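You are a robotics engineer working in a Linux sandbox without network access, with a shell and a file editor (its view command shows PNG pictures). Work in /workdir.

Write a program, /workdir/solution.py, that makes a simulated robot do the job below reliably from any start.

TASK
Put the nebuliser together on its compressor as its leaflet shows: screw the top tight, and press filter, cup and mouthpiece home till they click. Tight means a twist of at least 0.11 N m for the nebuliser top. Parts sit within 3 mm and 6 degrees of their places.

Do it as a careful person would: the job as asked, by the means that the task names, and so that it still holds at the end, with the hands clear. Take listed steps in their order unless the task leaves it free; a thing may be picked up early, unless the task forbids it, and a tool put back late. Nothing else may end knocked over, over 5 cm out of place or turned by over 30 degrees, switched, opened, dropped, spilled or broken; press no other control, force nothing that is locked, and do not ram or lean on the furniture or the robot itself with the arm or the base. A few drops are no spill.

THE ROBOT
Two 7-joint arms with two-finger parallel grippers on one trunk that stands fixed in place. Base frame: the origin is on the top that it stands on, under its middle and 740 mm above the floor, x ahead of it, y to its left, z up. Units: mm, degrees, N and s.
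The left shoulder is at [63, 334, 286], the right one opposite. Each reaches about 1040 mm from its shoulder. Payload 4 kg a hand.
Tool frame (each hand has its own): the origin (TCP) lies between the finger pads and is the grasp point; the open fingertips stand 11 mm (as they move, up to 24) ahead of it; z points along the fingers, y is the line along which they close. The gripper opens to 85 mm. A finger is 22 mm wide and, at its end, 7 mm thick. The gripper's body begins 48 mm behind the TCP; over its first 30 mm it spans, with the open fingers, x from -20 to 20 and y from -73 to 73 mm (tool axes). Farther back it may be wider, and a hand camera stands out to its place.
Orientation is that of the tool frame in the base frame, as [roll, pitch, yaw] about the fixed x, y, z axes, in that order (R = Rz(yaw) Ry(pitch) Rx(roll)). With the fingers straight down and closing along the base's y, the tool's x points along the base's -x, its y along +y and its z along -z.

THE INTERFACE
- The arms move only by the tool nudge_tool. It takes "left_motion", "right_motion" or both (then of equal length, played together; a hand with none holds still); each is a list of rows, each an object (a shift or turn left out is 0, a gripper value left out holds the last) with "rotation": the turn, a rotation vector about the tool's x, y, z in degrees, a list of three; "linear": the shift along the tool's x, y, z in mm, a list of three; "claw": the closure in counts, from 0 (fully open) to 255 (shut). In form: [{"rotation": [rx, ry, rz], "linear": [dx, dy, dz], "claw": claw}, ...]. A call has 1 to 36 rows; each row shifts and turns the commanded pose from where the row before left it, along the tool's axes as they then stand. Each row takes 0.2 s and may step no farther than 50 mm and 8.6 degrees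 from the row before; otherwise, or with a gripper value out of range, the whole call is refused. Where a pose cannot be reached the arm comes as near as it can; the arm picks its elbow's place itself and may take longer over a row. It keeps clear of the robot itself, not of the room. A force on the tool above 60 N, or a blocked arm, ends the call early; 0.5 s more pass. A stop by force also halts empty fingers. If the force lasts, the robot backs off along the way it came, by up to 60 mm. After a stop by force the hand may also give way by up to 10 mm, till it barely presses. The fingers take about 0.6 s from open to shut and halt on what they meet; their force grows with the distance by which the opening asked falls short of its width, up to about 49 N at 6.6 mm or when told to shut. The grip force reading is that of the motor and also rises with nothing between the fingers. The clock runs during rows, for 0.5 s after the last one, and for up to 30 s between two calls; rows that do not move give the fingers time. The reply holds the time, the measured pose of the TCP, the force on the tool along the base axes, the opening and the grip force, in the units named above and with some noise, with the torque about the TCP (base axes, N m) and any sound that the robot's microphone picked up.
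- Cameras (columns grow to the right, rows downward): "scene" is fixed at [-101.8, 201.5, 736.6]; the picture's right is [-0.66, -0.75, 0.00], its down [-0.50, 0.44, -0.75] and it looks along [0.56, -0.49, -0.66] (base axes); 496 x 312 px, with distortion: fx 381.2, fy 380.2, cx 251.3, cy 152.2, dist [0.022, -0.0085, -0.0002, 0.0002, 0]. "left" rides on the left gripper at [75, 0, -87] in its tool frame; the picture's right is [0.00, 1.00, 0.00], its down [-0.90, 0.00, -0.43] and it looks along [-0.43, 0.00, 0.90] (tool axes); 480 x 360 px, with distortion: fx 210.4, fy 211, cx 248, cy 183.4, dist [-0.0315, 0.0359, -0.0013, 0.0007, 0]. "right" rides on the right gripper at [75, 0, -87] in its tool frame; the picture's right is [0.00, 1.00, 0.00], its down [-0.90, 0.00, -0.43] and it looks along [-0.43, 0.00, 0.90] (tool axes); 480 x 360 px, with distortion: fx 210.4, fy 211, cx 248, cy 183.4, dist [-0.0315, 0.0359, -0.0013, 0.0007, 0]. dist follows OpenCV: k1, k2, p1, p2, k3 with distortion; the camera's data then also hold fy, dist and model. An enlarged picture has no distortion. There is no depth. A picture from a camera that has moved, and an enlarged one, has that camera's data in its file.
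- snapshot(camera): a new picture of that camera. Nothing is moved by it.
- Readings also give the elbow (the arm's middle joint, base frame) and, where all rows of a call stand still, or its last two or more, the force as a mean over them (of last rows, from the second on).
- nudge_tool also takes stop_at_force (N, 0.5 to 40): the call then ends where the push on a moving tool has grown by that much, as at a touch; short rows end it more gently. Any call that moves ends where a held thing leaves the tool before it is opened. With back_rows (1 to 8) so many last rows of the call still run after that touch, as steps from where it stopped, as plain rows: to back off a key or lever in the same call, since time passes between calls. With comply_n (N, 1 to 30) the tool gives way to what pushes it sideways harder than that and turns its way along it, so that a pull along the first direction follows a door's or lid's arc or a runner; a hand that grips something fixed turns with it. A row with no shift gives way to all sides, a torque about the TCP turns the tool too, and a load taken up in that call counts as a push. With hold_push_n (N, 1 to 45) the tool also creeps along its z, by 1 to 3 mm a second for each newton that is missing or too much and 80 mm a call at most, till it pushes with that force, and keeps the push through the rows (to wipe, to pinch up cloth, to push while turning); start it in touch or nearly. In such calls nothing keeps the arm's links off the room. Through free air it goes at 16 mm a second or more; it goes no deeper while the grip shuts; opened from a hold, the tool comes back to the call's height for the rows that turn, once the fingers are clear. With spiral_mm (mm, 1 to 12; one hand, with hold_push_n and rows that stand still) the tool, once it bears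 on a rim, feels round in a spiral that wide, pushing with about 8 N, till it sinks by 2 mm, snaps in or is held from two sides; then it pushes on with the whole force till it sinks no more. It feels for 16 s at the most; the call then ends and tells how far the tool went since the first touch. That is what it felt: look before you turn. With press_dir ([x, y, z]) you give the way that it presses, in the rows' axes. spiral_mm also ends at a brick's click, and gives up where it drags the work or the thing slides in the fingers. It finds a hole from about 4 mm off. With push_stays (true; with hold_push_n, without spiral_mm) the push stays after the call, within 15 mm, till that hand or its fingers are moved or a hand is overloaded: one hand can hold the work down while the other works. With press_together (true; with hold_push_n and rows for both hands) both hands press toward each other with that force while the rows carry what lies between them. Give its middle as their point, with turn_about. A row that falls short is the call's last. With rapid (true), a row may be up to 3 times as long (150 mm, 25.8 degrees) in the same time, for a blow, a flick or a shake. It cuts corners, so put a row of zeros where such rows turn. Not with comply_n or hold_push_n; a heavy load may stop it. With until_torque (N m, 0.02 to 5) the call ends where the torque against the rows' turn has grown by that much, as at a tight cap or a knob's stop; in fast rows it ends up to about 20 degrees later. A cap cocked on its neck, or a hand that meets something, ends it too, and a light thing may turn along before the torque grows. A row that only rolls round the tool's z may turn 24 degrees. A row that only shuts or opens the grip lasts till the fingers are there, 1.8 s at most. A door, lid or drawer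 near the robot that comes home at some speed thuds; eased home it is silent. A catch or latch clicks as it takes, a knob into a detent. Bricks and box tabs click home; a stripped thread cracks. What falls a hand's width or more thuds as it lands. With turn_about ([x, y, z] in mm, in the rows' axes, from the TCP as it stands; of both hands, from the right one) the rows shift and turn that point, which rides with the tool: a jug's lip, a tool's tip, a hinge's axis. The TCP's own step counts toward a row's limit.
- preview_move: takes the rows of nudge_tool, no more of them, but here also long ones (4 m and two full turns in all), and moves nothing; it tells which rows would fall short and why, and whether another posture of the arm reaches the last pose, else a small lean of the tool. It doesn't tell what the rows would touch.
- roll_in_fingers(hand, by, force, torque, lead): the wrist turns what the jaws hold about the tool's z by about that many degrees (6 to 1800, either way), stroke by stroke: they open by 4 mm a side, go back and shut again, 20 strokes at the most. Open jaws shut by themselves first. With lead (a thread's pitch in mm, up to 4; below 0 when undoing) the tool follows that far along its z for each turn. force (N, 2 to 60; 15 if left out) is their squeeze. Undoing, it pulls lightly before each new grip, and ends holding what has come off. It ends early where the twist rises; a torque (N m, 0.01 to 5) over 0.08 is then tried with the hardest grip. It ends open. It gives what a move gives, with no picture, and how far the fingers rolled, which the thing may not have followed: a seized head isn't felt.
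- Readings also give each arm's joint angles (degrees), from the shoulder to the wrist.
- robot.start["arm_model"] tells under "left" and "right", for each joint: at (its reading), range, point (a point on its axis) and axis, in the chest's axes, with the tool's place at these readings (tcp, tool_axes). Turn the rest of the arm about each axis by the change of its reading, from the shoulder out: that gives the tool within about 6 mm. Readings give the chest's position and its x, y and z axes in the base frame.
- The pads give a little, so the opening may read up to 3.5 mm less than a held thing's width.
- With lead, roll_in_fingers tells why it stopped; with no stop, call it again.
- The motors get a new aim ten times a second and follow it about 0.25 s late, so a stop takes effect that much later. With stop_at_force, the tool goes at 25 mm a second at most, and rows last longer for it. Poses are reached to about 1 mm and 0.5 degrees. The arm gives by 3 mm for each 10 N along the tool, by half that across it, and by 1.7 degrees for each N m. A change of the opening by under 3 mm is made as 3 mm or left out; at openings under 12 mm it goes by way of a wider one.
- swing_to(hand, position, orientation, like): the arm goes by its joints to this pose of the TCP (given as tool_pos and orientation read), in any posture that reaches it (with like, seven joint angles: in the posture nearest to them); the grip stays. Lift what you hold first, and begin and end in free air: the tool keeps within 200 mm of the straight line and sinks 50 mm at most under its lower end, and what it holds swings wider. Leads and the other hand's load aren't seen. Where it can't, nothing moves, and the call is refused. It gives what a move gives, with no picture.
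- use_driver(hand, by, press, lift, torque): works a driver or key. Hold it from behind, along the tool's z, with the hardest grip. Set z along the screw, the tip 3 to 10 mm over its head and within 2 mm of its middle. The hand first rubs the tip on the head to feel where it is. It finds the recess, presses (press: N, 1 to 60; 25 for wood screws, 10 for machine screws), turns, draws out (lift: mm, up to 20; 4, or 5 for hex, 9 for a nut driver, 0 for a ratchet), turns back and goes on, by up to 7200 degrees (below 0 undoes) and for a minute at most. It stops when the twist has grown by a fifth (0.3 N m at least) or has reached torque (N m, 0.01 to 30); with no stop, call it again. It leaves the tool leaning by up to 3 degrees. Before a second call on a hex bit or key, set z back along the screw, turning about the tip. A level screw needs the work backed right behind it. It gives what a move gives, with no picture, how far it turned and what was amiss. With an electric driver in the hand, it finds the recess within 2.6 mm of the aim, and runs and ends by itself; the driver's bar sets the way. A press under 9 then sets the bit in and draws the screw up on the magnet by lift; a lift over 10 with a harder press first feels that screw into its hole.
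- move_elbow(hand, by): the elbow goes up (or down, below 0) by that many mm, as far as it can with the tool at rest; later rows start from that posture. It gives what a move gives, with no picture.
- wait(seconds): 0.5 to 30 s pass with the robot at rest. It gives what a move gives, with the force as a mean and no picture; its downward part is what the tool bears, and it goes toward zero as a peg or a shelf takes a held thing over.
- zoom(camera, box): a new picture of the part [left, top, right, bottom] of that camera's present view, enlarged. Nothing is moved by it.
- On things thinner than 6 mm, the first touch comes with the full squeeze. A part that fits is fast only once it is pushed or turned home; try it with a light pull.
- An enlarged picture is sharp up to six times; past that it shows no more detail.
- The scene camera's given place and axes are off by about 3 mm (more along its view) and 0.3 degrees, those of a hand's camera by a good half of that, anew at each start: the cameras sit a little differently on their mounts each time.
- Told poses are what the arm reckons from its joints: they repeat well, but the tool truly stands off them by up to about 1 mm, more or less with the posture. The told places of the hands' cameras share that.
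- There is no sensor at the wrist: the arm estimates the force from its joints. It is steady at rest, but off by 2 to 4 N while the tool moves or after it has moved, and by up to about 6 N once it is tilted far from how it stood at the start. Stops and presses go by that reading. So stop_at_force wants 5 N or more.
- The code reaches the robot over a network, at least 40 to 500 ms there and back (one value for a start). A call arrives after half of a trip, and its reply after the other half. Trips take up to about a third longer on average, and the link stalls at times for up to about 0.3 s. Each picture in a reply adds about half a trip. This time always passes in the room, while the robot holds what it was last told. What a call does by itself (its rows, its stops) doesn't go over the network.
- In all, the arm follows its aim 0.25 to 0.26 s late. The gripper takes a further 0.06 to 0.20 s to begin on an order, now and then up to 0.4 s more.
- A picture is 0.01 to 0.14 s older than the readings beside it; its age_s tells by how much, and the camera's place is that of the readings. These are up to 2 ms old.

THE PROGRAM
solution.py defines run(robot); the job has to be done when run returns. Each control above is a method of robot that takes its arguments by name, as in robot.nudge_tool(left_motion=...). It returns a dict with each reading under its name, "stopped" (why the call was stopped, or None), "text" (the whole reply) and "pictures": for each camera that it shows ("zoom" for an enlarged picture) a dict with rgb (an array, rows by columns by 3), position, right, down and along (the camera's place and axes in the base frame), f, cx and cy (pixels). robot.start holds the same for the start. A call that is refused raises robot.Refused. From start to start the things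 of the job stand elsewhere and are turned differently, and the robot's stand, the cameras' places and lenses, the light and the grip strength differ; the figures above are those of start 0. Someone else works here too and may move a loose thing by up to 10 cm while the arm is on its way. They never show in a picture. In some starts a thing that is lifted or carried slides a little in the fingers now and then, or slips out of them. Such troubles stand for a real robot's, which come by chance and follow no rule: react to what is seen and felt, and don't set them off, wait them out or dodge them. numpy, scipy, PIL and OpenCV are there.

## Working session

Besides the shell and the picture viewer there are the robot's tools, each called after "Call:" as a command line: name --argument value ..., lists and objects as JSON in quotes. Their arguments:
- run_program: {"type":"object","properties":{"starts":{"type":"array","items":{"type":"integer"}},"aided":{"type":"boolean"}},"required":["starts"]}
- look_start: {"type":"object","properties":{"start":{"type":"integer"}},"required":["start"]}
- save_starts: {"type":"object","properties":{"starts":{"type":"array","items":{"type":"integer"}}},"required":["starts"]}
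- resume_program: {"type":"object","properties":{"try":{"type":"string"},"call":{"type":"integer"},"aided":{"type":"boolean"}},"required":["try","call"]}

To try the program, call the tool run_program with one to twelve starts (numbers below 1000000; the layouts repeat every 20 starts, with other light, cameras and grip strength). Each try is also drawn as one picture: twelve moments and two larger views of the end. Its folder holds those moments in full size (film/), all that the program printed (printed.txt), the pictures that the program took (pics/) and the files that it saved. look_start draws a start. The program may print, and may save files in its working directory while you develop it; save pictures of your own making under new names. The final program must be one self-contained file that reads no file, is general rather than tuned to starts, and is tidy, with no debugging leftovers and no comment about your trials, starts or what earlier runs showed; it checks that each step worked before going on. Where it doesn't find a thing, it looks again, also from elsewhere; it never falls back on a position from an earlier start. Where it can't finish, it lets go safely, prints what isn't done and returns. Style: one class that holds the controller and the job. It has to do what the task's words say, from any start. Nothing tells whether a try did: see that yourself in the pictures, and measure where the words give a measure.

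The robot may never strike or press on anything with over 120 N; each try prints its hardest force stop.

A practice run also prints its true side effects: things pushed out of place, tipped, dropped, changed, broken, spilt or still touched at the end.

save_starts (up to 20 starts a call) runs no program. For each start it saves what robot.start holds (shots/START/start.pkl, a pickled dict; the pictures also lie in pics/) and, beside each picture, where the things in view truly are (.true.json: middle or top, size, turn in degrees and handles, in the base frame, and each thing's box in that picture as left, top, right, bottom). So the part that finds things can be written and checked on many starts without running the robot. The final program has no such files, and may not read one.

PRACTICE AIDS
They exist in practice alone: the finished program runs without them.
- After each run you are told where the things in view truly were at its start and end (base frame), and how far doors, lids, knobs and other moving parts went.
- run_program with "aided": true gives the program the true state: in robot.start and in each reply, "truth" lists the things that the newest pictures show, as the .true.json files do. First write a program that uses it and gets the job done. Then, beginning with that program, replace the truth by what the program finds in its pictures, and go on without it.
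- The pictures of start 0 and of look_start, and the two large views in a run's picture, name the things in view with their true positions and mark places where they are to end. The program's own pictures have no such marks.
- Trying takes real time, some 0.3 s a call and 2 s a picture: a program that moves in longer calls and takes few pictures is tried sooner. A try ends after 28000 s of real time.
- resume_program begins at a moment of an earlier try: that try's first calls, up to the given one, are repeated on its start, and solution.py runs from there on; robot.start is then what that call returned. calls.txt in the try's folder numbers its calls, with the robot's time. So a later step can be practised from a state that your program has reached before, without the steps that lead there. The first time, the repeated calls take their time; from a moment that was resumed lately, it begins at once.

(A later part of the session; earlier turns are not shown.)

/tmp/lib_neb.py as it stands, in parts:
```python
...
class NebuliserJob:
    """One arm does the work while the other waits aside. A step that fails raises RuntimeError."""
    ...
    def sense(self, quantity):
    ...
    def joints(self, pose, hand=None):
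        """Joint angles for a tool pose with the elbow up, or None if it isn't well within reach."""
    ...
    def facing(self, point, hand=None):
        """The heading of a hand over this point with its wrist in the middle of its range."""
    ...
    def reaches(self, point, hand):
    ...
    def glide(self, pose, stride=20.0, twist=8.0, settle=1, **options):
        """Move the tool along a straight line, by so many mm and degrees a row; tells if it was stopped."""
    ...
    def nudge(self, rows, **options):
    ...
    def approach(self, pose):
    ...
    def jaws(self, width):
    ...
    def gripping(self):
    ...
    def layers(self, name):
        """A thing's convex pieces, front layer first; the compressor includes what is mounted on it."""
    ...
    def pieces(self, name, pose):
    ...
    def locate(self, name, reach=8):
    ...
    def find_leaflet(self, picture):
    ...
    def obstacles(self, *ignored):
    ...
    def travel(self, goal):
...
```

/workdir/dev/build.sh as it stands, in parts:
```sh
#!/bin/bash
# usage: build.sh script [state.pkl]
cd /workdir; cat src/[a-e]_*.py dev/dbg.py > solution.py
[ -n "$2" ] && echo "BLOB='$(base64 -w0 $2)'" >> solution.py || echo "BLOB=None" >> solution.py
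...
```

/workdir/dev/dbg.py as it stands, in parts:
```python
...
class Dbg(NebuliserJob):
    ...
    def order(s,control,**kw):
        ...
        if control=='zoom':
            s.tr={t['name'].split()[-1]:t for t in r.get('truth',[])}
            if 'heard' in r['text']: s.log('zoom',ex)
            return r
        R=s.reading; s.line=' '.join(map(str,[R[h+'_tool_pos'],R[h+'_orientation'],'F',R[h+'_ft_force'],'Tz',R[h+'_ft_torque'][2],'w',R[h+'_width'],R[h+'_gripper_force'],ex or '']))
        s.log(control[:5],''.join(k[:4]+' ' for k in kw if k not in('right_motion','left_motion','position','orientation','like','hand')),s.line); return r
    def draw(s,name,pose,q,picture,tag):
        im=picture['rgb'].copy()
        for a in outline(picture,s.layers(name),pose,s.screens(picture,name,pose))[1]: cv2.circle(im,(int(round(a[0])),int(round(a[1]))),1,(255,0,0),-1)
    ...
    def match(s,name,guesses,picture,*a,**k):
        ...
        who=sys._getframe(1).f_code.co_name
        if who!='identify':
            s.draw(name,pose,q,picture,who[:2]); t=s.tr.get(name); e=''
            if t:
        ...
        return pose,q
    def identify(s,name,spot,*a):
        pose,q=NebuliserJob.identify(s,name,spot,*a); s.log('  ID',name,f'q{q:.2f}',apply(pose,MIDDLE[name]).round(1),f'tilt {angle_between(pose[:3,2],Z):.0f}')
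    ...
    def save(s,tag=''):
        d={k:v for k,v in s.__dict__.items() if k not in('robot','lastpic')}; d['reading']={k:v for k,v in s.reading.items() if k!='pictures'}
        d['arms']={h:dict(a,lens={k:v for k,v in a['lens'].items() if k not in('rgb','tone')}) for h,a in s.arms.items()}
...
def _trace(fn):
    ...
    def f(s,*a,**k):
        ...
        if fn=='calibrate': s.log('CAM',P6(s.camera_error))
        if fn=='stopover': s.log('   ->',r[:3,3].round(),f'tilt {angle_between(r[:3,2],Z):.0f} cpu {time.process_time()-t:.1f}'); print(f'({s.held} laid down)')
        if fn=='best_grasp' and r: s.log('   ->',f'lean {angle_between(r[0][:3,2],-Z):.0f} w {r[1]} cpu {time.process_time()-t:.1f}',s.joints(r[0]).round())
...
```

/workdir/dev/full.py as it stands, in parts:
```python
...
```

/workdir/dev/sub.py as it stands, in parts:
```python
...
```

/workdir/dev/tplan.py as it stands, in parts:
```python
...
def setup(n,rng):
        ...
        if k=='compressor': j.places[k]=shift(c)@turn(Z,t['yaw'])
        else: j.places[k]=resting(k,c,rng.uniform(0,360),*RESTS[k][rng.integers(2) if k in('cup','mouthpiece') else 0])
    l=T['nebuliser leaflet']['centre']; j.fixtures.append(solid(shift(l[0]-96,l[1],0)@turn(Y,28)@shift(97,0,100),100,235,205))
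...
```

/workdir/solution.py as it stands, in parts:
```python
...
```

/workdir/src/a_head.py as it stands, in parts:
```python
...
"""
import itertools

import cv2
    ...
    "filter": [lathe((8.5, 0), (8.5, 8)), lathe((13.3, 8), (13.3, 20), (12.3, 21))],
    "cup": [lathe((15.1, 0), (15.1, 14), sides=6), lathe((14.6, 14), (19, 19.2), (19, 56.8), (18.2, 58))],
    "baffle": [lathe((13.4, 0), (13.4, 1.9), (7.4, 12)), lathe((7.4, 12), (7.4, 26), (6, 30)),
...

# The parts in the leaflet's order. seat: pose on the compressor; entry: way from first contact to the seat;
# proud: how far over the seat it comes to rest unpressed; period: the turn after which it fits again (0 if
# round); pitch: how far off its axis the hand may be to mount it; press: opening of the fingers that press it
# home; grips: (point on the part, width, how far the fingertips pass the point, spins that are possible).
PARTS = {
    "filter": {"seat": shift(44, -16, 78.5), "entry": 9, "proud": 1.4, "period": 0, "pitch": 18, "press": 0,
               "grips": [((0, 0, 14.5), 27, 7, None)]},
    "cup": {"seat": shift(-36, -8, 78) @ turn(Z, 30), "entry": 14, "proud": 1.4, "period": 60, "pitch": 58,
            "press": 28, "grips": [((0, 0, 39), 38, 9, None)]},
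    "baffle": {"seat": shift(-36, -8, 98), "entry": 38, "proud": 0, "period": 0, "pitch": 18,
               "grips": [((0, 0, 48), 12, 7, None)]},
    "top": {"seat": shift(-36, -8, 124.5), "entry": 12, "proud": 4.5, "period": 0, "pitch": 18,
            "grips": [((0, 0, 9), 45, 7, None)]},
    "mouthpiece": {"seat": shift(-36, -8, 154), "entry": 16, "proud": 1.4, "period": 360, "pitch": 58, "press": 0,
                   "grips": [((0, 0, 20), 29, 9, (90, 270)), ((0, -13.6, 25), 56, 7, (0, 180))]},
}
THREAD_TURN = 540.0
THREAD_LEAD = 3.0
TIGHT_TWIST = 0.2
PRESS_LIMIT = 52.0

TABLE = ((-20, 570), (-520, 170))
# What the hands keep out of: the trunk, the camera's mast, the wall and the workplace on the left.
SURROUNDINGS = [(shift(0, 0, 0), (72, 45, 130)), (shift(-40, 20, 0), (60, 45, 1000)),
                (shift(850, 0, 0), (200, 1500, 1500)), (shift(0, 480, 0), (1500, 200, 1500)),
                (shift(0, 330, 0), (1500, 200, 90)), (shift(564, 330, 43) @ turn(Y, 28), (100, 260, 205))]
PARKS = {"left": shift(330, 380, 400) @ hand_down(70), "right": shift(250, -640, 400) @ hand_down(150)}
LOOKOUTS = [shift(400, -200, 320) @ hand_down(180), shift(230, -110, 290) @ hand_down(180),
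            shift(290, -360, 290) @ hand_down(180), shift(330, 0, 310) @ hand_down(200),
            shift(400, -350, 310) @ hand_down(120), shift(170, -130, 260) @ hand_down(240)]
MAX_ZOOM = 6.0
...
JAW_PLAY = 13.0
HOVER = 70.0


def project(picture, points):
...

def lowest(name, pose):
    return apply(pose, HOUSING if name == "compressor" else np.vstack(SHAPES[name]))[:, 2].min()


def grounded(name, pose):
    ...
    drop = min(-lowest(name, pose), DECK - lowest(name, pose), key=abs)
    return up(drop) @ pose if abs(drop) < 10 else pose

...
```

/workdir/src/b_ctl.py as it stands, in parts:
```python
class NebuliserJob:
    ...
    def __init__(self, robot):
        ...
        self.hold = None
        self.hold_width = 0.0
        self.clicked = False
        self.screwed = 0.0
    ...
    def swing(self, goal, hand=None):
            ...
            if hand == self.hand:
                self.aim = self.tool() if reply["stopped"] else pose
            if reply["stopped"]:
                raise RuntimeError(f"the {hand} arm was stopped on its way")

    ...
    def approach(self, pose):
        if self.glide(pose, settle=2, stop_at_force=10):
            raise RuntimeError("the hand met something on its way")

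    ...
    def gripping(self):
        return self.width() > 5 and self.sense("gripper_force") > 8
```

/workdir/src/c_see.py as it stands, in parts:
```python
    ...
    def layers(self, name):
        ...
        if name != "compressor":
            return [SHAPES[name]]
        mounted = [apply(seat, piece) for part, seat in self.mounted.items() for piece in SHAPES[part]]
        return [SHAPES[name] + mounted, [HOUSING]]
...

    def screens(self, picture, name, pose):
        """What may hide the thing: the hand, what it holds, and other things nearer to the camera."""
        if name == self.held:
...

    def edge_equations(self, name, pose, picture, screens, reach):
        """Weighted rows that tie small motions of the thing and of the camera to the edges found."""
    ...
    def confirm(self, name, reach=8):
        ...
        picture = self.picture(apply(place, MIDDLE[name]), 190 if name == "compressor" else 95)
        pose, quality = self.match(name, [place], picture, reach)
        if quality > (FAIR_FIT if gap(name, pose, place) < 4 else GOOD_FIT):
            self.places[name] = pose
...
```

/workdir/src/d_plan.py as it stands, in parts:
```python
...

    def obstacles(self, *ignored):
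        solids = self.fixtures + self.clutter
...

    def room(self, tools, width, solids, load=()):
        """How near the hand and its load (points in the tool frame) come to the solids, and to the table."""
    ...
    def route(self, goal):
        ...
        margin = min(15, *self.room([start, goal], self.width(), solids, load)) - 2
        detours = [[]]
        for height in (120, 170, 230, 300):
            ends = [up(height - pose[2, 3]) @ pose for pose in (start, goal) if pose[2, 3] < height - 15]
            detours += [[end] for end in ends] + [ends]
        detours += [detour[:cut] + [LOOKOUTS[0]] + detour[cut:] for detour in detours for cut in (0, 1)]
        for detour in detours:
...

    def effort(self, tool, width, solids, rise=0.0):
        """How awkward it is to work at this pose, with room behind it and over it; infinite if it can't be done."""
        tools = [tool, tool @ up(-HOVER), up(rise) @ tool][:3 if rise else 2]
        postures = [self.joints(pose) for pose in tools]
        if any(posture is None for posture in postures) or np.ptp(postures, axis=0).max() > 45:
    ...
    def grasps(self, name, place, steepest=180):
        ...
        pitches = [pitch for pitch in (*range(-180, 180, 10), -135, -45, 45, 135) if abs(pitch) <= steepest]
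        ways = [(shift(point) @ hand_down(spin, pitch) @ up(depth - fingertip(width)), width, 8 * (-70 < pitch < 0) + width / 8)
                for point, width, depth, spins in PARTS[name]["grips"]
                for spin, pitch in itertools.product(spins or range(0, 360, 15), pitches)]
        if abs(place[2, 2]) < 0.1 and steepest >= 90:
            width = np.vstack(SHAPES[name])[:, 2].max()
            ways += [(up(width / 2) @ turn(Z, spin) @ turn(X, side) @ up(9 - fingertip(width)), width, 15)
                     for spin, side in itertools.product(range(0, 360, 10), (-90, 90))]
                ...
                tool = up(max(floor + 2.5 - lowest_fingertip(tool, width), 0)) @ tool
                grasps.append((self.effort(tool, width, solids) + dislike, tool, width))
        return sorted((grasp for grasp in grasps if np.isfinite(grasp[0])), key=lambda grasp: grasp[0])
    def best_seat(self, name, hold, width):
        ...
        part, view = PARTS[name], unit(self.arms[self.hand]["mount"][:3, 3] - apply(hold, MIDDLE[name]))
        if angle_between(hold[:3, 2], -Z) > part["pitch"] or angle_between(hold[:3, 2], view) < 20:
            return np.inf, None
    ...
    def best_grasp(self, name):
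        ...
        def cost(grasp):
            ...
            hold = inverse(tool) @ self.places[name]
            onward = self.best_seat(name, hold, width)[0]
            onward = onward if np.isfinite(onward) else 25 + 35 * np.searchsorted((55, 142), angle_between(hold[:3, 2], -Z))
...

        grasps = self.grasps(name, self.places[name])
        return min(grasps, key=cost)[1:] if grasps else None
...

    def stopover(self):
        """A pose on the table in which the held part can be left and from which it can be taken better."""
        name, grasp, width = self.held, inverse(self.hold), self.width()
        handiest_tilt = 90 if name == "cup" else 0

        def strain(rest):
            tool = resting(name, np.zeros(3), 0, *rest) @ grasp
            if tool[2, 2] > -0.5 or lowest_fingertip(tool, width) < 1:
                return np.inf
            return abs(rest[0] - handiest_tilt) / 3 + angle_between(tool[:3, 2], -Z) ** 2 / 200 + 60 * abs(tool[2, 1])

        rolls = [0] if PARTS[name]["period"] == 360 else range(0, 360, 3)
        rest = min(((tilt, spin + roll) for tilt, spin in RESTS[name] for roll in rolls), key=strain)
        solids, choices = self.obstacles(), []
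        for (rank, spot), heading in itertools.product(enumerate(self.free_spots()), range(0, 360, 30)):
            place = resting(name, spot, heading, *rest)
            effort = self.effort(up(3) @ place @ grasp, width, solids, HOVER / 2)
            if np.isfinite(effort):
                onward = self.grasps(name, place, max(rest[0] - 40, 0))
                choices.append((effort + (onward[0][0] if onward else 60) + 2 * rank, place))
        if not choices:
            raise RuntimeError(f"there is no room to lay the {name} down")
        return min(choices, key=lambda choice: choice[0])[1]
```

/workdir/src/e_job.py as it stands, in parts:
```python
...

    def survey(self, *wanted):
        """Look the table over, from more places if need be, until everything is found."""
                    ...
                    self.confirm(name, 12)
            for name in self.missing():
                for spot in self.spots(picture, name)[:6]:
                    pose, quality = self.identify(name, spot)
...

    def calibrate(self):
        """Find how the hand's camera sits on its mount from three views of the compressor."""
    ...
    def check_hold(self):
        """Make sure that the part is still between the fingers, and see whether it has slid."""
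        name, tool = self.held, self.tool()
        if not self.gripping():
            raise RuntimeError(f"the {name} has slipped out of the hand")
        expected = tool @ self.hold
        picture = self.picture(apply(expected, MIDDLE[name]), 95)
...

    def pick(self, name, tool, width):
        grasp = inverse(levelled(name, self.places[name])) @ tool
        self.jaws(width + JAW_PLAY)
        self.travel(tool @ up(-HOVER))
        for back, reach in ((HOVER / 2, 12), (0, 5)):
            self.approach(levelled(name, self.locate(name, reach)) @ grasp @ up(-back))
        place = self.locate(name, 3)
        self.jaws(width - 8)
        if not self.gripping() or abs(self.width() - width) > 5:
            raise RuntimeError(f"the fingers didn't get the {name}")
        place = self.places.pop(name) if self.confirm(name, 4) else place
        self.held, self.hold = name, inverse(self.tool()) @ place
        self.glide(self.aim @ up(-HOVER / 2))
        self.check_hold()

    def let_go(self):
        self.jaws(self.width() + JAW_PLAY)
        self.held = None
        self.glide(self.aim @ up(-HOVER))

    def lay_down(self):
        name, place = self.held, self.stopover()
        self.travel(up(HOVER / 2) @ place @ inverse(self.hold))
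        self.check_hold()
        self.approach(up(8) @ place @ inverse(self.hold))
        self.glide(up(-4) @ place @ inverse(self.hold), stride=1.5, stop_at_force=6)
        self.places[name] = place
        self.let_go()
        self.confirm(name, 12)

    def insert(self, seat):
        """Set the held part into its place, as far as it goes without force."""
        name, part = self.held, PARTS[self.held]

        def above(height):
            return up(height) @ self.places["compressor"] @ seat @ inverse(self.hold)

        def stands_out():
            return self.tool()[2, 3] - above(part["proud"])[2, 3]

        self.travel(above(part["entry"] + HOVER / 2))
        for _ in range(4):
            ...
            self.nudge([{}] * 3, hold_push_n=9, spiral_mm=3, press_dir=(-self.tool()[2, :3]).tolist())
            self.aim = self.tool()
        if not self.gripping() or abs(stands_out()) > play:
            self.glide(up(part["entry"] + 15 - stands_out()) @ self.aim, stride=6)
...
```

```bash
cd /workdir && cp -r src old/src_v2 && python3 - <<'E'
import sys; sys.path.insert(0,'dev')
from sub import *
sub(A,'import itertools\n','import contextlib\nimport itertools\n')
sub(A,'[lathe((15.1, 0), (15.1, 14), sides=6), lathe((14.6, 14), (19, 19.2), (19, 56.8), (18.2, 58))]','[lathe((15.2, 0), (15.2, 15), sides=6), lathe((14.6, 15), (19, 19.7), (19, 57), (18.2, 58))]')
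between(A,"# The parts in the leaflet's order.","TABLE = (",'''# The parts in the leaflet's order.
#   seat    pose on the compressor
#   entry   height over the seat at which the part first meets what takes it
#   play    height over the seat below which it has gone in
#   sunk    how many of its pieces are then out of sight
#   period  turn after which it fits again, 0 if it is round
#   press   opening of the fingers that press it home
#   grips   (point on the part, width, how far the fingertips pass the point, headings if not any will do)
PARTS = {
    "filter": {"seat": shift(44, -16, 78.5), "entry": 9, "play": 5, "sunk": 1, "period": 0, "press": 0,
               "grips": [((0, 0, 14.5), 27, 7, None)]},
    "cup": {"seat": shift(-36, -8, 78) @ turn(Z, 30), "entry": 14, "play": 8, "sunk": 1, "period": 60, "press": 28,
            "grips": [((0, 0, 39), 38, 9, None)]},
    "baffle": {"seat": shift(-36, -8, 98), "entry": 38, "play": 5, "sunk": 2, "period": 0,
               "grips": [((0, 0, 48), 12, 7, None)]},
    "top": {"seat": shift(-36, -8, 124.5), "entry": 12, "play": 8, "sunk": 0, "period": 0,
            "grips": [((0, 0, 9), 45, 7, None)]},
    "mouthpiece": {"seat": shift(-36, -8, 152), "entry": 18, "play": 14, "sunk": 0, "period": 360, "press": 0,
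                   "grips": [((0, 0, 20), 29, 9, (90, 270)), ((0, -13.7, 25), 56, 7, (0, 180))]},
}
CUP_FACET = 30.0
THREAD_TURN = 540.0
THREAD_LEAD = 3.0
TIGHT_TWIST = 0.5
PRESS_LIMIT = 52.0
PLACE_TOLERANCE = 2.5
TURN_TOLERANCE = 3.5
ATTEMPTS = 14

''')
sub(A,'if abs(drop) < 10 else pose','if abs(drop) < 5 else pose')
sub(A,'''def lowest(name, pose):''','''def tallness(name):
    return np.vstack(SHAPES[name])[:, 2].max()


def lowest(name, pose):''')
sub(B,'        self.aim = self.tool()\n        self.camera','        self.aim = self.refuge = self.tool()\n        self.camera')
sub(B,'        self.hold_width = 0.0\n','')
sub(B,'''                self.aim = self.tool() if reply["stopped"] else pose
            if reply["stopped"]:
                raise RuntimeError(f"the {hand} arm was stopped on its way")''','''                self.aim = self.refuge = self.tool() if reply["stopped"] else pose
            if reply["stopped"]:
                self.check_grip()
                raise RuntimeError(f"the {hand} arm was stopped on its way")''')
sub(B,'''            raise RuntimeError("the hand met something''','''            self.check_grip()
            raise RuntimeError("the hand met something''')
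sub(B,'''self.sense("gripper_force") > 8
''','''self.sense("gripper_force") > 8

    def check_grip(self):
        if self.held and not self.gripping():
            name, self.held = self.held, None
            raise RuntimeError(f"the {name} has slipped out of the hand")
''')
sub(C,'''            return [SHAPES[name]]
''','''            return [SHAPES[name][PARTS[name]["sunk"] if name in self.mounted else 0:]]
''')
between(C,'        """What may hide the thing','    def edge_equations','''        """What may hide the thing: the hand, what it holds, and whatever the line of sight from it draws near."""
        if name == self.held:
            return picture["hand"]
        screens, eye = picture["hand"] + picture["load"], picture["pose"][:3, 3]
        middle = apply(pose, MIDDLE[name])
        start, onward = (np.r_[middle + step * unit(eye - middle), 0][None] for step in (0, 10))
        for other in self.places.keys() - {name}:
            for piece, bounds in zip(self.pieces(other, self.places[other]), self.solids(other)):
                ahead = (piece.mean(0) - eye) @ picture["pose"][:3, 2] > 30
                if ahead and clearance(onward, [bounds]) < clearance(start, [bounds]):
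                    screens.append(piece)
        return screens

''')
sub(C,'''    def screens(self''','''    def solids(self, name):
        return [bounding_solid(self.places[name], piece) for layer in self.layers(name) for piece in layer]

    def screens(self''')
sub(C,'''        pose, quality = self.match(name, [place], picture, reach)
        if quality > (FAIR_FIT if gap(name, pose, place) < 4 else GOOD_FIT):''','''        guesses = [place @ turn(Z, spin) for spin in ((0, -20, 20) if name == "cup" else (0,))]
        pose, quality = max((self.match(name, [guess], picture, reach) for guess in guesses), key=lambda fit: fit[1])
        if quality > (FAIR_FIT if min(gap(name, pose, guess) for guess in guesses) < 4 else GOOD_FIT):''')
between(D,'    def obstacles','    def room','''    def obstacles(self, ignored=None):
        return sum((self.solids(name) for name in self.places if name != ignored), self.fixtures + self.clutter)

''')
sub(D,'''        ways = [(shift(point) @ hand_down(spin, pitch) @ up(depth - fingertip(width)), width, 8 * (-70 < pitch < 0) + width / 8)
''','''        ways = [(shift(point) @ hand_down(spin, pitch) @ up(depth - fingertip(width)), width,
                 8 * (-70 < pitch < 0) + width / 4)
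''')
sub(D,'width = np.vstack(SHAPES[name])[:, 2].max()','width = tallness(name)')
sub(D,'up(9 - fingertip(width)), width, 15)','up(9 - fingertip(width)), width, 25)')
sub(D,'self.effort(tool, width, solids) + dislike','self.effort(tool, width, solids) + dislike')
between(D,'    def effort','        postures = [self.joints(pose) for pose in tools]','''    def effort(self, tool, width, solids, rise=LIFT):
        """How awkward it is to work at this pose, with room behind it and over it; infinite if it can't be done."""
        tools = [tool, tool @ up(-HOVER), up(rise) @ tool]
''')
sub(A,'HOVER = 70.0\n','HOVER = 70.0\nLIFT = 35.0\n')
sub(D,'> part["pitch"] or','> 32 or')
sub(D,'part["entry"] + HOVER / 2','part["entry"] + LIFT')
between(D,'            onward = self.best_seat(name, hold, width)[0]','        grasps = self.grasps(name, self.places','''            regrasps = 2 + np.searchsorted((55, 142), angle_between(hold[:3, 2], -Z))
            onward = min(self.best_seat(name, hold, width)[0], 60 * regrasps)
            return effort + onward + 3 * self.setbacks * self.random.random()

''')
between(D,'    def stopover',None,'''    def stopover(self):
        """A pose on the table in which the held part can be left, as near to upright as the hand allows."""
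        name, grasp, width, solids = self.held, inverse(self.hold), self.width(), self.obstacles()

        def strain(rest):
            tool = rest @ grasp
            if tool[2, 2] > -0.5 or lowest_fingertip(tool, width) < -2:
                return np.inf
            lean = angle_between(tool[:3, 2], -Z)
            return angle_between(rest[:3, 2], Z) / 3 + lean ** 2 / 200 + 60 * abs(tool[2, 1])

        rolls = [0] if PARTS[name]["period"] == 360 else range(0, 360, 3)
        rests = [min((resting(name, np.zeros(3), 0, tilt, spin + roll) for roll in rolls), key=strain)
                 for tilt, spin in RESTS[name]]
        as_held = hand_down(0) @ self.hold
        rests = sorted((rest for rest in rests if np.isfinite(strain(rest))), key=strain)
        for rest in rests + [up(-lowest(name, as_held)) @ as_held]:
            rest, choices = up(max(1 - lowest_fingertip(rest @ grasp, width), 0)) @ rest, []
            for (rank, spot), heading in itertools.product(enumerate(self.free_spots()), range(0, 360, 30)):
                place = shift(spot) @ turn(Z, heading) @ rest
                effort = self.effort(up(3) @ place @ grasp, width, solids)
                if np.isfinite(effort):
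                    onward = self.grasps(name, place, max(angle_between(place[:3, 2], Z) - 39, 1))
                    choices.append((effort + (onward[0][0] if onward else 80) + 2 * rank, place))
            if choices:
                return min(choices, key=lambda choice: choice[0] + 3 * self.setbacks * self.random.random())[1]
        raise RuntimeError(f"there is no room to lay the {name} down")

''')
sub(E_,'def survey(self, *wanted):','def survey(self):')
between(E_,'''        for name in self.missing():
            if name in wanted''','    def calibrate','''        if "compressor" not in self.places:
            raise RuntimeError("the compressor is nowhere to be seen")

''')
sub(E_,'''        name, tool = self.held, self.tool()
        if not self.gripping():
            raise RuntimeError(f"the {name} has slipped out of the hand")
''','''        self.check_grip()
        name, tool = self.held, self.tool()
''')
between(E_,'    def pick(',None,'''    def pick(self, name, tool, width):
        grasp = inverse(levelled(name, self.places[name])) @ tool

        def target(place):
            """The grasp on the part as it now lies; a standing cup is taken by two facets, so that it won't turn."""
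            held_by = inverse(place) @ levelled(name, place) @ grasp
            askew = bearing(held_by[:3, 1]) % CUP_FACET - CUP_FACET / 2
            return place @ turn(Z, -askew if name == "cup" and place[2, 2] > 0.99 else 0) @ held_by

        self.jaws(width + JAW_PLAY)
        self.travel(tool @ up(-HOVER))
        for back, reach in ((HOVER / 2, 12), (0, 5)):
            self.approach(target(self.locate(name, reach)) @ up(-back))
        place = self.locate(name, 3)
        self.jaws(width - 9)
        if not self.gripping() or abs(self.width() - width) > 5:
            raise RuntimeError(f"the fingers didn't get the {name}")
        place = self.places.pop(name) if self.confirm(name, 4) else place
        self.held, self.hold = name, inverse(self.tool()) @ place
        self.glide(up(LIFT) @ self.aim)
        self.check_hold()

    def let_go(self):
        self.jaws(self.width() + JAW_PLAY)
        self.held = None
        self.glide(self.aim @ up(-HOVER))
        self.refuge = self.aim

    def lay_down(self):
        name, place = self.held, self.stopover()
        self.travel(up(LIFT) @ place @ inverse(self.hold))
        self.check_hold()
        self.approach(up(8) @ place @ inverse(self.hold))
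        self.glide(up(-4) @ place @ inverse(self.hold), stride=1.5, stop_at_force=6)
        self.places[name] = place
        self.let_go()
        self.confirm(name, 12)

    # ------------------------------------------------------------------ assembling

    def insert(self, seat):
        """Set the held part into its place, as far as it goes without force."""
        name, part = self.held, PARTS[self.held]

        def above(height):
            return up(height) @ self.places["compressor"] @ seat @ inverse(self.hold)

        def stands_out():
            self.locate("compressor")
            self.check_hold()
            return self.tool()[2, 3] - above(0)[2, 3]

        self.travel(above(part["entry"] + LIFT))
        for _ in range(4):
            stands_out()
            goal = above(part["entry"] + 4)
            if gap(name, self.aim @ self.hold, goal @ self.hold) < 0.7:
                break
            self.approach(goal)
        self.glide(above(-5), stride=2, stop_at_force=8)
        if stands_out() > part["play"]:
            self.nudge([{}] * 3, hold_push_n=9, spiral_mm=3, press_dir=(-self.tool()[2, :3]).tolist())
            self.aim = self.tool()
            if stands_out() > part["play"]:
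                self.glide(up(LIFT) @ self.aim, stride=6)
                self.lay_down()
                raise RuntimeError(f"the {name} didn't go into its place")
        self.mounted[name] = part["seat"] @ up(self.tool()[2, 3] - above(0)[2, 3])
        self.let_go()

    def over(self, name, height, width=0.0):
        """The upright pose with the fingertips this high over a part's seat."""
        point = apply(self.places["compressor"] @ PARTS[name]["seat"], (0, 0, height + fingertip(width)))
        return shift(point) @ hand_down(self.facing(point))

    def inspect(self, name):
        """Make sure that a part sits in its place; gives its height over the seat. If askew, it counts as loose."""
        part = PARTS[name]
        self.travel(self.over(name, tallness(name) + HOVER))
        seat = self.locate("compressor") @ part["seat"]
        picture = self.picture(apply(seat, (0, 0, 0.7 * tallness(name))), 100)
        self.mounted[name] = part["seat"]
        freedom = leeway(seat, (0.1, 0.1, 3), (0.05, 0.05, 8 if part["period"] == 360 else 0.05))
        pose, quality, _ = max((self.refine(name, seat @ up(height), [(picture, picture["hand"])], freedom)
                                for height in range(0, part["play"], 3)), key=lambda fit: fit[1])
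        error = inverse(seat) @ pose
        straight = length(error[:2, 3]) < PLACE_TOLERANCE and length(rotation_vector(error)) < TURN_TOLERANCE
        if quality > FAIR_FIT and straight and -5 < error[2, 3] < part["play"]:
            self.mounted[name] = part["seat"] @ up(error[2, 3])
            return error[2, 3]
        del self.mounted[name]
        tips = [np.zeros(3)] + [tip * turn(Z, heading)[:3, 0] for tip in (12, 24) for heading in range(0, 360, 45)]
        guesses = [seat @ up(part["play"]) @ turn(tip) @ turn(Z, spin)
                   for tip in tips for spin in range(0, part["period"] or 1, 10)]
        pose, quality = max((pose, quality + 0.1 if error[2, 3] > -5 else 0),
                            self.match(name, guesses, picture, 15, leeway(seat, (3, 3, 3), (3, 3, 8))),
                            key=lambda fit: fit[1])
        if quality > GOOD_FIT:
            self.places[name] = pose
        raise RuntimeError(f"the {name} doesn't sit in its place")

    def press(self, name):
        """Push a part home with the fingertips, harder step by step, until it clicks."""
        height, width = self.inspect(name), PARTS[name]["press"]
        home = self.over(name, tallness(name), width)
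        self.jaws(width)
        self.approach(up(height + 6) @ home)
        self.locate("compressor", 3)
        unloaded = self.sense("ft_force")
        for _ in range(18):
            push = self.sense("ft_force") - unloaded
            height = self.tool()[2, 3] - home[2, 3]
            if push[2] > (4 if self.clicked else PRESS_LIMIT) or height < -4:
                break
            self.glide(shift(0.2 * push[:2] * (push[2] > 6), -3) @ self.aim, stride=3, settle=2)
        self.glide(up(height + 5) @ home, stride=8)
        self.glide(up(HOVER) @ home)
        if abs(height) > (PLACE_TOLERANCE if self.clicked else 0.6):
            raise RuntimeError(f"the {name} didn't click home")

    def stroke(self, width):
        """Grip the top and give it a turn of the wrist, in small steps near the thread's end; tells if it is tight.

        It is tight when the twist stays well over the drift of its reading, or takes the compressor along.
        """
        heading, home = self.locate("compressor", 3)[:3, 0], self.over("top", 2, width)
        angle, twist, resisted = -80, 0.0, False

        def pose(ahead, push=2.0):
            left = max(THREAD_TURN - self.screwed - ahead, 0)
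            return up(THREAD_LEAD * left / 360 - push) @ home @ turn(Z, angle + ahead)

        self.glide(pose(0, push=0))
        self.jaws(0)
        if abs(self.width() - width) > 4:
            raise RuntimeError("the fingers didn't get the top")
        self.glide(pose(0))
        while angle < 80:
            free_run = 0 if resisted else min(80 - angle, THREAD_TURN - 45 - self.screwed)
            if free_run > 8:
                resisted = self.glide(pose(free_run), twist=6, until_torque=0.35)
            else:
                self.glide(pose(4), twist=2)
            turned = rotation_vector(inverse(home) @ self.aim)[2].round() - angle
            angle, self.screwed = angle + turned, self.screwed + turned
            last_twist, twist = twist, self.sense("ft_torque")[2]
            last_heading, heading = heading, self.locate("compressor")[:3, 0]
            if min(twist, last_twist) > TIGHT_TWIST or angle_between(heading, last_heading) > 2:
                if free_run <= 8:
                    return True
                resisted = True
        self.glide(pose(0, push=0))
        self.jaws(width + JAW_PLAY)
        return False

    def screw(self):
        width = PARTS["top"]["grips"][0][1]
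        height = self.inspect("top")
        self.jaws(width + JAW_PLAY)
        self.approach(self.over("top", height + 2, width))
        if not any(self.stroke(width) for _ in range(6)):
            raise RuntimeError("the top doesn't get tight")
        self.let_go()

    # ------------------------------------------------------------------ the job

    def advance(self, name):
        """Do the next things that this part needs, as far as they go in one run."""
        self.survey()
        if not self.calibrated:
            self.calibrate()
        if not self.held:
            grasp = self.best_grasp(name) if name in self.places else None
            can_swap = not grasp or self.reaches(apply(self.places[name], MIDDLE[name]), self.idle_hand)
            if (name in self.places and not grasp) or (can_swap and self.joints(self.over(name, 5)) is None):
                return self.change_hands()
            if grasp:
                self.pick(name, *grasp)
        if self.held:
            effort, seat = self.best_seat(name, self.hold, self.width())
            if np.isinf(effort):
                return self.lay_down()
            self.insert(seat)
        if "press" in PARTS[name]:
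            self.press(name)
        elif name == "top":
            self.screw()
        if self.inspect(name) > PLACE_TOLERANCE:
            raise RuntimeError(f"the {name} stands too high")
        self.mounted[name] = PARTS[name]["seat"]
        self.done.append(name)

    def back_off(self):
        """Go back to free air; a part that the hand carries stays in it."""
        if self.gripping() and not self.held:
            self.jaws(self.width() + JAW_PLAY)
        self.glide(shift(self.refuge[:3, 3] - self.aim[:3, 3]) @ self.aim)
        self.check_grip()

    def attempt(self, step, *arguments):
        """Try a step; after a setback, say so and get the hand clear."""
        try:
            step(*arguments)
        except RuntimeError as setback:
            print(f"Setback: {setback}.")
            self.setbacks += 1
            with contextlib.suppress(RuntimeError):
                self.back_off()

    def get_ready(self):
        self.swing(PARKS[self.idle_hand], self.idle_hand)
        self.swing(LOOKOUTS[0])
        self.fixtures.append(self.find_leaflet(self.picture()))

    def run(self):
        self.attempt(self.get_ready)
        for name in PARTS:
            self.setbacks, self.clicked = 0, False
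            for _ in range(ATTEMPTS):
                if name not in self.done:
                    self.attempt(self.advance, name)
            if name not in self.done:
                break
        for _ in range(3):
            if self.held:
                self.attempt(self.lay_down)
        self.attempt(self.travel, LOOKOUTS[0])
        undone = [name for name in PARTS if name not in self.done]
        print(f"Not done: {', '.join(undone)}." if undone else "The nebuliser is put together.")
''')
sub(D,'''        detours = [[]]
        for height in (120, 170, 230, 300):
            ends = [up(height - pose[2, 3]) @ pose for pose in (start, goal) if pose[2, 3] < height - 15]
            detours += [[end] for end in ends] + [ends]
''','''        detours = []
        for height in (0, 120, 170, 230, 300) if "compressor" in self.places else (260, 200):
            ends = [up(height - pose[2, 3]) @ pose for pose in (start, goal) if pose[2, 3] < height - 15]
            detours += [[end] for end in ends] + [ends]
''')
s=open('dev/dbg.py').read()
s=s.replace("""            s.tr={t['name'].split()[-1]:t for t in r.get('truth',[])}
""","""            s.tr={t['name'].split()[-1]:t for t in r.get('truth',[])}
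            s.seen=getattr(s,'seen',{})
            for k,t in s.tr.items():
                if k in SHAPES:
                    if k in s.seen and k!=s.held and length(np.subtract(t['centre'],s.seen[k][0]))>15 and not s.seen[k][2]: s.log('MOVED',k,s.seen[k][:2],t['centre'],t['tilt'])
                    s.seen[k]=(t['centre'],s.calls,k==s.held)
""")
s=s.replace("""        if who!='identify':
""","""        if who=='inspect':
""")
a=s.index("            s.draw(name,pose,q,picture,who[:2])"); b=s.index("    def identify")
s=s[:a]+'''            s.report(who,name,pose,q,guesses[0])
        return pose,q
    def picture(s,*a):
        s.lastpic=NebuliserJob.picture(s,*a); s.fits=[]; return s.lastpic
    def refine(s,*a,**k):
        r=NebuliserJob.refine(s,*a,**k); s.fits.append(r); return r
    def report(s,who,name,pose,q,old):
        s.draw(name,pose,q,s.lastpic,who[:2]); t=s.tr.get(name); e=''
        if t:
            c=np.vstack(SHAPES[name]); c=(0,0,46) if name=='compressor' else (c.max(0)+c.min(0))/2
            e=f"err {(apply(pose,c)-t['centre']).round(1)} tilt {angle_between(pose[:3,2],Z):.0f}/{t['tilt']}"
            if t['tilt']<10 and name in('cup','mouthpiece'): e+=f" yaw {(bearing(pose[:3,0])-t['yaw']+15)%30-15:.1f}"
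        s.log('  FIT',who,name[:4],f'q{q:.2f}',(apply(pose,MIDDLE[name])-apply(old,MIDDLE[name])).round(1),rotation_vector(inverse(old)@pose).round(1),e)
    def confirm(s,name,*a):
        old=s.places[name]; r=NebuliserJob.confirm(s,name,*a); p,q,_=max(s.fits+[(old,0,0)],key=lambda f:f[1]); s.report('conf' if r else 'LOST',name,p,q,old); return r
    def check_hold(s):
        old=s.tool()@s.hold; NebuliserJob.check_hold(s); p=s.tool()@s.hold
        s.report('hold',s.held,p,min(s.fits,key=lambda f:gap(s.held,f[0],p))[1],old)
    def inspect(s,name):
        try: return NebuliserJob.inspect(s,name)
        finally:
            if 'compressor' in s.places and s.fits:
                p,q,_=max(s.fits[:len(range(0,PARTS[name]['play'],3))],key=lambda f:f[1]); s.report('insp',name,p,q,s.places['compressor']@PARTS[name]['seat'])
'''+s[b:]
s=s.replace("not in('robot','lastpic')","not in('robot','lastpic','fits')").replace("print(f'({s.held} laid down)')","print(f'({s.held[:3]})',end=' ')")
open('dev/dbg.py','w').write(s)
s=open('dev/tplan.py').read()
s=s.replace("*RESTS[k][rng.integers(2) if k in('cup','mouthpiece') else 0]","*RESTS[k][rng.integers(len(RESTS[k])) if int(sys.argv[1])>=1000 else rng.integers(2) if k in('cup','mouthpiece') else 0]")
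open('dev/tplan.py','w').write(s)
E
(python3 dev/tplan.py 0 0 1 2 3 4 5 6 7 8 9 > /tmp/a.txt 2>&1 &  sleep 2; python3 dev/tplan.py 0 10 11 12 13 14 15 16 17 18 19 > /tmp/b.txt 2>&1; wait); cat /tmp/a.txt /tmp/b.txt
```

```text
0 f:l0w27e7 c:l42w38u>(380,-300,t0)l0w38e3 b:l20w12e20 t:l10w45e7 m:l4w56>(332,-240,t90)l40w56u>(347,-296,t0)l10w29e10 8s
1 f:l0w27e7 c:l20w38u>(435,-314,t90)l40w38u>(420,-340,t0)l0w38e3 b:l20w12e20 t:l20w45e8 m:l40w56u>(180,-72,t0)l0w29e8 8s
2 f:l20w27e9 c:l0w38>(165,-106,t90)l40w38u>(180,-20,t0)l0w38e3 b:l0w12e10 t:l20w45e8 m:l4w56>(417,-327,t90)l40w56u>(180,-28,t0)l0w29e7 10s
3 f:l10w27e7 c:l0w38>(386,-55,t90)l40w38u>(360,-40,t0)l0w38e3 b:l0w12e10 t:l10w45e6 m:l24w36u>(223,-121,t90)l40w56u>(200,-68,t0)l0w29e6 11s
4 f:l0w27e7 c:l40w38>(340,-280,t0)l0w38e3 b:l0w12e10 t:l0w45e6 m:l40w56u>(333,-264,t0)l0w29e7 10s
5 f:l10w27e7 c:l0w38>(170,-60,t90)l40w38u>(200,-60,t0)l0w38e3 b:l30w12>(180,-80,t0)l0w12e10 t:l0w45e6 m:l34w36u>(203,-101,t90)l40w56u>(200,-68,t0)l0w56e6 13s
6 f:l0w27e7 c:l40w38u>(340,-320,t0)l0w38e3 b:l20w12e20 t:l30w45e10 m:l20w56u>(332,-320,t90)l40w56u>(347,-316,t0)l0w29e7 6s
7 f:l20w27e9 c:l25w38u>(375,-294,t90)l40w38u>(360,-320,t0)l0w38e3 b:l0w12e10 t:l20w45e8 m:l20w56u>(363,-61,t90)l40w56>(332,-340,t0)l10w29e7 8s
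8 f:l0w27e7 c:l20w38u>(245,-114,t90)l40w38u>(260,-140,t0)l0w38e3 b:l0w12e10 t:l0w45e6 m:l40w56u>(233,-104,t0)l0w29e6 10s
9 f:l10w27e7 c:l40w38u>(180,-20,t0)l0w38e3 b:l0w12e10 t:l30w45e10 m:l11w56>(203,-101,t90)l40w56u>(333,-304,t0)l20w29ue11 7s
10 f:l0w27e7 c:l10w38>(345,-314,t90)l40w38u>(420,-340,t0)l0w38e3 b:l0w12e10 t:l20w45e8 m:l20w56u>(252,-160,t90)l40w56u>(267,-96,t0)l0w29e7 12s
11 f:l0w27e7 c:l42w38u>(180,-80,t0)l0w38e3 b:l0w12e10 t:l10w45e6 m:l30w56u>(223,-121,t90)l40w56u>(204,-67,t0)l0w29e7 10s
12 f:l20w27e9 c:l25w38>(340,-310,t90)l40w38u>(340,-340,t0)l0w38e3 b:l0w12e10 t:HANDSl0w45e6 m:l4w56>(337,-321,t90)l40w56>(336,-307,t0)l0w29e6 8s
13 f:l0w27e7 c:l30w38u>(426,-55,t90)l40w38u>(400,-20,t0)l0w38e3 b:l0w12e10 t:l10w45e6 m:l4w56>(240,-12,t90)l40w56u>(296,-27,t0)l0w29e6 12s
14 f:l0w27e7 c:l10w38>(134,-75,t90)l40w38u>(160,-60,t0)l0w38e3 b:l30w12>(160,-60,t0)l0w12e10 t:l0w45e6 m:l40w56u>(393,-284,t0)l0w29e7 15s
15 f:l0w27e9 c:l40w38u>(305,-34,t90)l40w38u>(320,-60,t0)l0w38e3 b:l0w12e10 t:l0w45e6 m:l11w56>(179,-77,t90)l40w56u>(233,-84,t0)l10w56e7 10s
16 f:l10w27e7 c:l40w38u>(340,-280,t0)l0w38e3 b:l10w12e14 t:l0w45e6 m:l20w56u>(323,-307,t90)l40w56u>(347,-316,t0)l0w29e6 8s
17 f:l0w27e7 c:l42w38u>(340,-280,t0)l0w38e3 b:l0w12e10 t:l20w45e8 m:l40w56u>(332,-340,t0)l10w29e9 7s
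18 f:l20w27e9 c:l10w38>(400,10,t90)l40w38u>(400,-20,t0)l0w38e3 b:l0w12e10 t:l10w45e7 m:l40w56u>(333,-84,t0)l10w29e14 9s
19 f:l0w27e7 c:l0w38>(205,6,t90)l40w38u>(220,-60,t0)l0w38e3 b:l20w12e20 t:l0w45e6 m:l4w56>(363,-299,t90)l40w56u>(407,-296,t0)l0w29e7 11s
```

```bash
cd /workdir && dev/build.sh dev/full.py && (nohup python3 dev/tplan.py 1000 0 1 2 3 4 5 6 7 8 9 10 11 12 13 14 15 > /tmp/a.txt 2>&1 &)
```

```text
(no output)
```

Call:
run_program --starts '[1,2,3,8,32]' --aided true

```text
start 1: the program ran to its end; ended at 886 s after 629 calls; force stops 0; side effects: none; picture: runs/025_start1/film.png
truly, at the start (base frame, mm): nebuliser compressor middle [356.0, -196.0, 46.0], turned 30.0 degrees; green baffle middle [203.0, -327.0, 28.0], turned 86.0 degrees; yellow air filter middle [424.0, -373.0, 11.0], turned -34.0 degrees; medicine cup middle [149.0, -76.0, 19.0], turned -90.0 degrees; nebuliser top middle [183.0, -186.0, 23.0], turned 21.0 degrees; white mouthpiece middle [223.0, -110.0, 13.0], turned 88.0 degrees; yellow pot lid middle [400.0, 7.0, 6.0], turned -65.0 degrees; teal pot lid middle [469.0, 83.0, 6.0], turned -54.0 degrees; red pot lid middle [398.0, 82.0, 6.0], turned -76.0 degrees; blue pot lid middle [323.0, 8.0, 6.0], turned -87.0 degrees; purple pot lid middle [322.0, 81.0, 6.0], turned -98.0 degrees; nebuliser leaflet middle [612.0, -285.0, 133.0], turned -91.0 degrees; orange pot lid middle [254.0, 9.0, 6.0], turned -109.0 degrees; green pot lid middle [256.0, 80.0, 6.0], turned -120.0 degrees
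truly, at the end (base frame, mm): nebuliser compressor middle [358.0, -197.0, 46.0], turned 27.0 degrees; yellow air filter middle [404.0, -192.0, 89.0], turned -7.0 degrees; medicine cup middle [329.0, -221.0, 107.0], turned 87.0 degrees; nebuliser top middle [329.0, -221.0, 147.0], turned 109.0 degrees; white mouthpiece middle [187.0, -80.0, 18.0], turned -89.0 degrees; nebuliser leaflet middle [612.0, -285.0, 133.0], turned -91.0 degrees; yellow pot lid middle [400.0, 7.0, 6.0], turned -65.0 degrees; blue pot lid middle [323.0, 8.0, 6.0], turned -87.0 degrees; orange pot lid middle [254.0, 9.0, 6.0], turned -109.0 degrees; carousel base middle [358.0, 240.0, 41.0], turned -90.0 degrees; red pot lid middle [398.0, 82.0, 6.0], turned -76.0 degrees; teal pot lid middle [469.0, 83.0, 6.0], turned -54.0 degrees; purple pot lid middle [322.0, 81.0, 6.0], turned -98.0 degrees; carousel leaflet middle [627.0, 280.0, 133.0], turned -90.0 degrees; green pot lid middle [256.0, 80.0, 6.0], turned -120.0 degrees; grey locking disc middle [318.0, 580.0, 9.0], turned -90.0 degrees
(cup) (cup) (mou) (mou) [336] Setback: the mouthpiece has slipped out of the hand.
(mou) (mou) (mou) (mou) (mou) (mou) (mou) (mou) (mou) (mou) (mou) (mou) Not done: mouthpiece.

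start 2: the program ran to its end; ended at 784 s after 594 calls; force stops 0; side effects: none; picture: runs/025_start2/film.png
truly, at the start (base frame, mm): nebuliser compressor middle [360.0, -162.0, 46.0], turned 139.0 degrees; green baffle middle [293.0, -12.0, 28.0], turned -161.0 degrees; yellow air filter middle [254.0, -370.0, 11.0], turned 117.0 degrees; medicine cup middle [195.0, -113.0, 19.0], turned -146.0 degrees; nebuliser top middle [210.0, -250.0, 23.0], turned 50.0 degrees; white mouthpiece middle [353.0, -379.0, 13.0], turned 137.0 degrees; nebuliser leaflet middle [577.0, -210.0, 133.0], turned -90.0 degrees; yellow pot lid middle [350.0, 57.0, 6.0], turned -65.0 degrees; teal pot lid middle [419.0, 133.0, 6.0], turned -54.0 degrees; red pot lid middle [348.0, 132.0, 6.0], turned -76.0 degrees; blue pot lid middle [273.0, 58.0, 6.0], turned -87.0 degrees; purple pot lid middle [272.0, 131.0, 6.0], turned -98.0 degrees
truly, at the end (base frame, mm): nebuliser compressor middle [360.0, -162.0, 46.0], turned 138.0 degrees; yellow air filter middle [338.0, -121.0, 89.0], turned 165.0 degrees; medicine cup middle [392.0, -180.0, 107.0], turned -102.0 degrees; nebuliser top middle [392.0, -180.0, 147.0], turned -97.0 degrees; white mouthpiece middle [399.0, -168.0, 169.0], turned 148.0 degrees; nebuliser leaflet middle [577.0, -210.0, 133.0], turned -90.0 degrees; carousel leaflet middle [577.0, 330.0, 133.0], turned -90.0 degrees; carousel base middle [308.0, 290.0, 41.0], turned -90.0 degrees; yellow pot lid middle [350.0, 57.0, 6.0], turned -65.0 degrees; blue pot lid middle [273.0, 58.0, 6.0], turned -87.0 degrees
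(cup) [103] Setback: the cup is no longer where it was.
(cup) (cup) [237] Setback: the baffle has slipped out of the hand.
(baf) (baf) (mou) [516] Setback: the mouthpiece has slipped out of the hand.
(mou) The nebuliser is put together.

start 3: the program ran to its end; ended at 494 s after 365 calls; force stops 0; side effects: none; picture: runs/025_start3/film.png
truly, at the start (base frame, mm): nebuliser compressor middle [361.0, -233.0, 46.0], turned 122.0 degrees; green baffle middle [225.0, -65.0, 28.0], turned -120.0 degrees; yellow air filter middle [288.0, -394.0, 11.0], turned 111.0 degrees; medicine cup middle [298.0, -83.0, 19.0], turned -51.0 degrees; nebuliser top middle [149.0, -84.0, 23.0], turned -113.0 degrees; white mouthpiece middle [206.0, -319.0, 13.0], turned -20.0 degrees; nebuliser leaflet middle [584.0, -163.0, 133.0], turned -93.0 degrees; yellow pot lid middle [400.0, 57.0, 6.0], turned -65.0 degrees; blue pot lid middle [323.0, 58.0, 6.0], turned -87.0 degrees; teal pot lid middle [469.0, 133.0, 6.0], turned -54.0 degrees; red pot lid middle [398.0, 132.0, 6.0], turned -76.0 degrees; orange pot lid middle [254.0, 59.0, 6.0], turned -109.0 degrees; purple pot lid middle [322.0, 131.0, 6.0], turned -98.0 degrees; green pot lid middle [256.0, 130.0, 6.0], turned -120.0 degrees
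truly, at the end (base frame, mm): nebuliser compressor middle [360.0, -232.0, 46.0], turned 120.0 degrees; yellow air filter middle [352.0, -186.0, 89.0], turned 140.0 degrees; medicine cup middle [385.0, -259.0, 107.0], turned 120.0 degrees; nebuliser top middle [385.0, -259.0, 147.0], turned 37.0 degrees; white mouthpiece middle [397.0, -253.0, 169.0], turned 120.0 degrees; nebuliser leaflet middle [584.0, -163.0, 133.0], turned -93.0 degrees; carousel base middle [358.0, 290.0, 41.0], turned -90.0 degrees; yellow pot lid middle [400.0, 57.0, 6.0], turned -65.0 degrees; blue pot lid middle [323.0, 58.0, 6.0], turned -87.0 degrees; orange pot lid middle [254.0, 59.0, 6.0], turned -109.0 degrees; carousel leaflet middle [627.0, 330.0, 133.0], turned -90.0 degrees
(cup) (mou) (mou) The nebuliser is put together.

start 8: the program ran to its end; ended at 612 s after 364 calls; force stops 0; side effects: none; picture: runs/025_start8/film.png
truly, at the start (base frame, mm): nebuliser compressor middle [413.0, -72.0, 46.0], turned 111.0 degrees; green baffle middle [192.0, 3.0, 28.0], turned 91.0 degrees; yellow air filter middle [290.0, -77.0, 11.0], turned 82.0 degrees; medicine cup middle [243.0, -206.0, 19.0], turned -61.0 degrees; nebuliser top middle [364.0, -302.0, 23.0], turned 52.0 degrees; white mouthpiece middle [138.0, -78.0, 13.0], turned 167.0 degrees; nebuliser leaflet middle [623.0, -189.0, 133.0], turned -90.0 degrees; yellow pot lid middle [400.0, 107.0, 6.0], turned -65.0 degrees; blue pot lid middle [323.0, 108.0, 6.0], turned -87.0 degrees; teal pot lid middle [469.0, 183.0, 6.0], turned -54.0 degrees; red pot lid middle [398.0, 182.0, 6.0], turned -76.0 degrees; purple pot lid middle [322.0, 181.0, 6.0], turned -98.0 degrees; orange pot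 lid middle [254.0, 109.0, 6.0], turned -109.0 degrees; green pot lid middle [256.0, 180.0, 6.0], turned -120.0 degrees
truly, at the end (base frame, mm): nebuliser compressor middle [414.0, -72.0, 46.0], turned 108.0 degrees; yellow air filter middle [416.0, -25.0, 89.0], turned 86.0 degrees; medicine cup middle [433.0, -103.0, 107.0], turned 108.0 degrees; nebuliser top middle [433.0, -103.0, 147.0], turned -95.0 degrees; white mouthpiece middle [446.0, -99.0, 169.0], turned 108.0 degrees; nebuliser leaflet middle [623.0, -189.0, 133.0], turned -90.0 degrees; carousel base middle [358.0, 340.0, 41.0], turned -90.0 degrees; carousel leaflet middle [627.0, 380.0, 133.0], turned -90.0 degrees; yellow pot lid middle [400.0, 107.0, 6.0], turned -65.0 degrees; purple pot lid middle [322.0, 181.0, 6.0], turned -98.0 degrees; red pot lid middle [398.0, 182.0, 6.0], turned -76.0 degrees; blue pot lid middle [323.0, 108.0, 6.0], turned -87.0 degrees; green pot lid middle [256.0, 180.0, 6.0], turned -120.0 degrees
(cup) (mou) (mou) The nebuliser is put together.

start 32: the program ran to its end; ended at 600 s after 375 calls; force stops 0; side effects: none; picture: runs/025_start32/film.png
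truly, at the start (base frame, mm): nebuliser compressor middle [256.0, -78.0, 46.0], turned 4.0 degrees; green baffle middle [263.0, 33.0, 28.0], turned 56.0 degrees; yellow air filter middle [106.0, -176.0, 11.0], turned -85.0 degrees; medicine cup middle [169.0, -243.0, 19.0], turned -13.0 degrees; nebuliser top middle [106.0, -111.0, 23.0], turned -132.0 degrees; white mouthpiece middle [338.0, -252.0, 13.0], turned 170.0 degrees; nebuliser leaflet middle [520.0, -140.0, 133.0], turned -86.0 degrees; yellow pot lid middle [300.0, 107.0, 6.0], turned -65.0 degrees; teal pot lid middle [369.0, 183.0, 6.0], turned -54.0 degrees; red pot lid middle [298.0, 182.0, 6.0], turned -76.0 degrees
truly, at the end (base frame, mm): nebuliser compressor middle [256.0, -78.0, 46.0], turned 4.0 degrees; yellow air filter middle [301.0, -91.0, 89.0], turned -111.0 degrees; medicine cup middle [221.0, -88.0, 107.0], turned 124.0 degrees; nebuliser top middle [221.0, -88.0, 147.0], turned -83.0 degrees; white mouthpiece middle [222.0, -102.0, 169.0], turned 4.0 degrees; nebuliser leaflet middle [520.0, -140.0, 133.0], turned -86.0 degrees; carousel leaflet middle [527.0, 380.0, 133.0], turned -90.0 degrees; carousel base middle [258.0, 340.0, 41.0], turned -90.0 degrees; red pot lid middle [298.0, 182.0, 6.0], turned -76.0 degrees; teal pot lid middle [369.0, 183.0, 6.0], turned -54.0 degrees; yellow pot lid middle [300.0, 107.0, 6.0], turned -65.0 degrees
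(cup) (cup) (mou) (mou) The nebuliser is put together.
```

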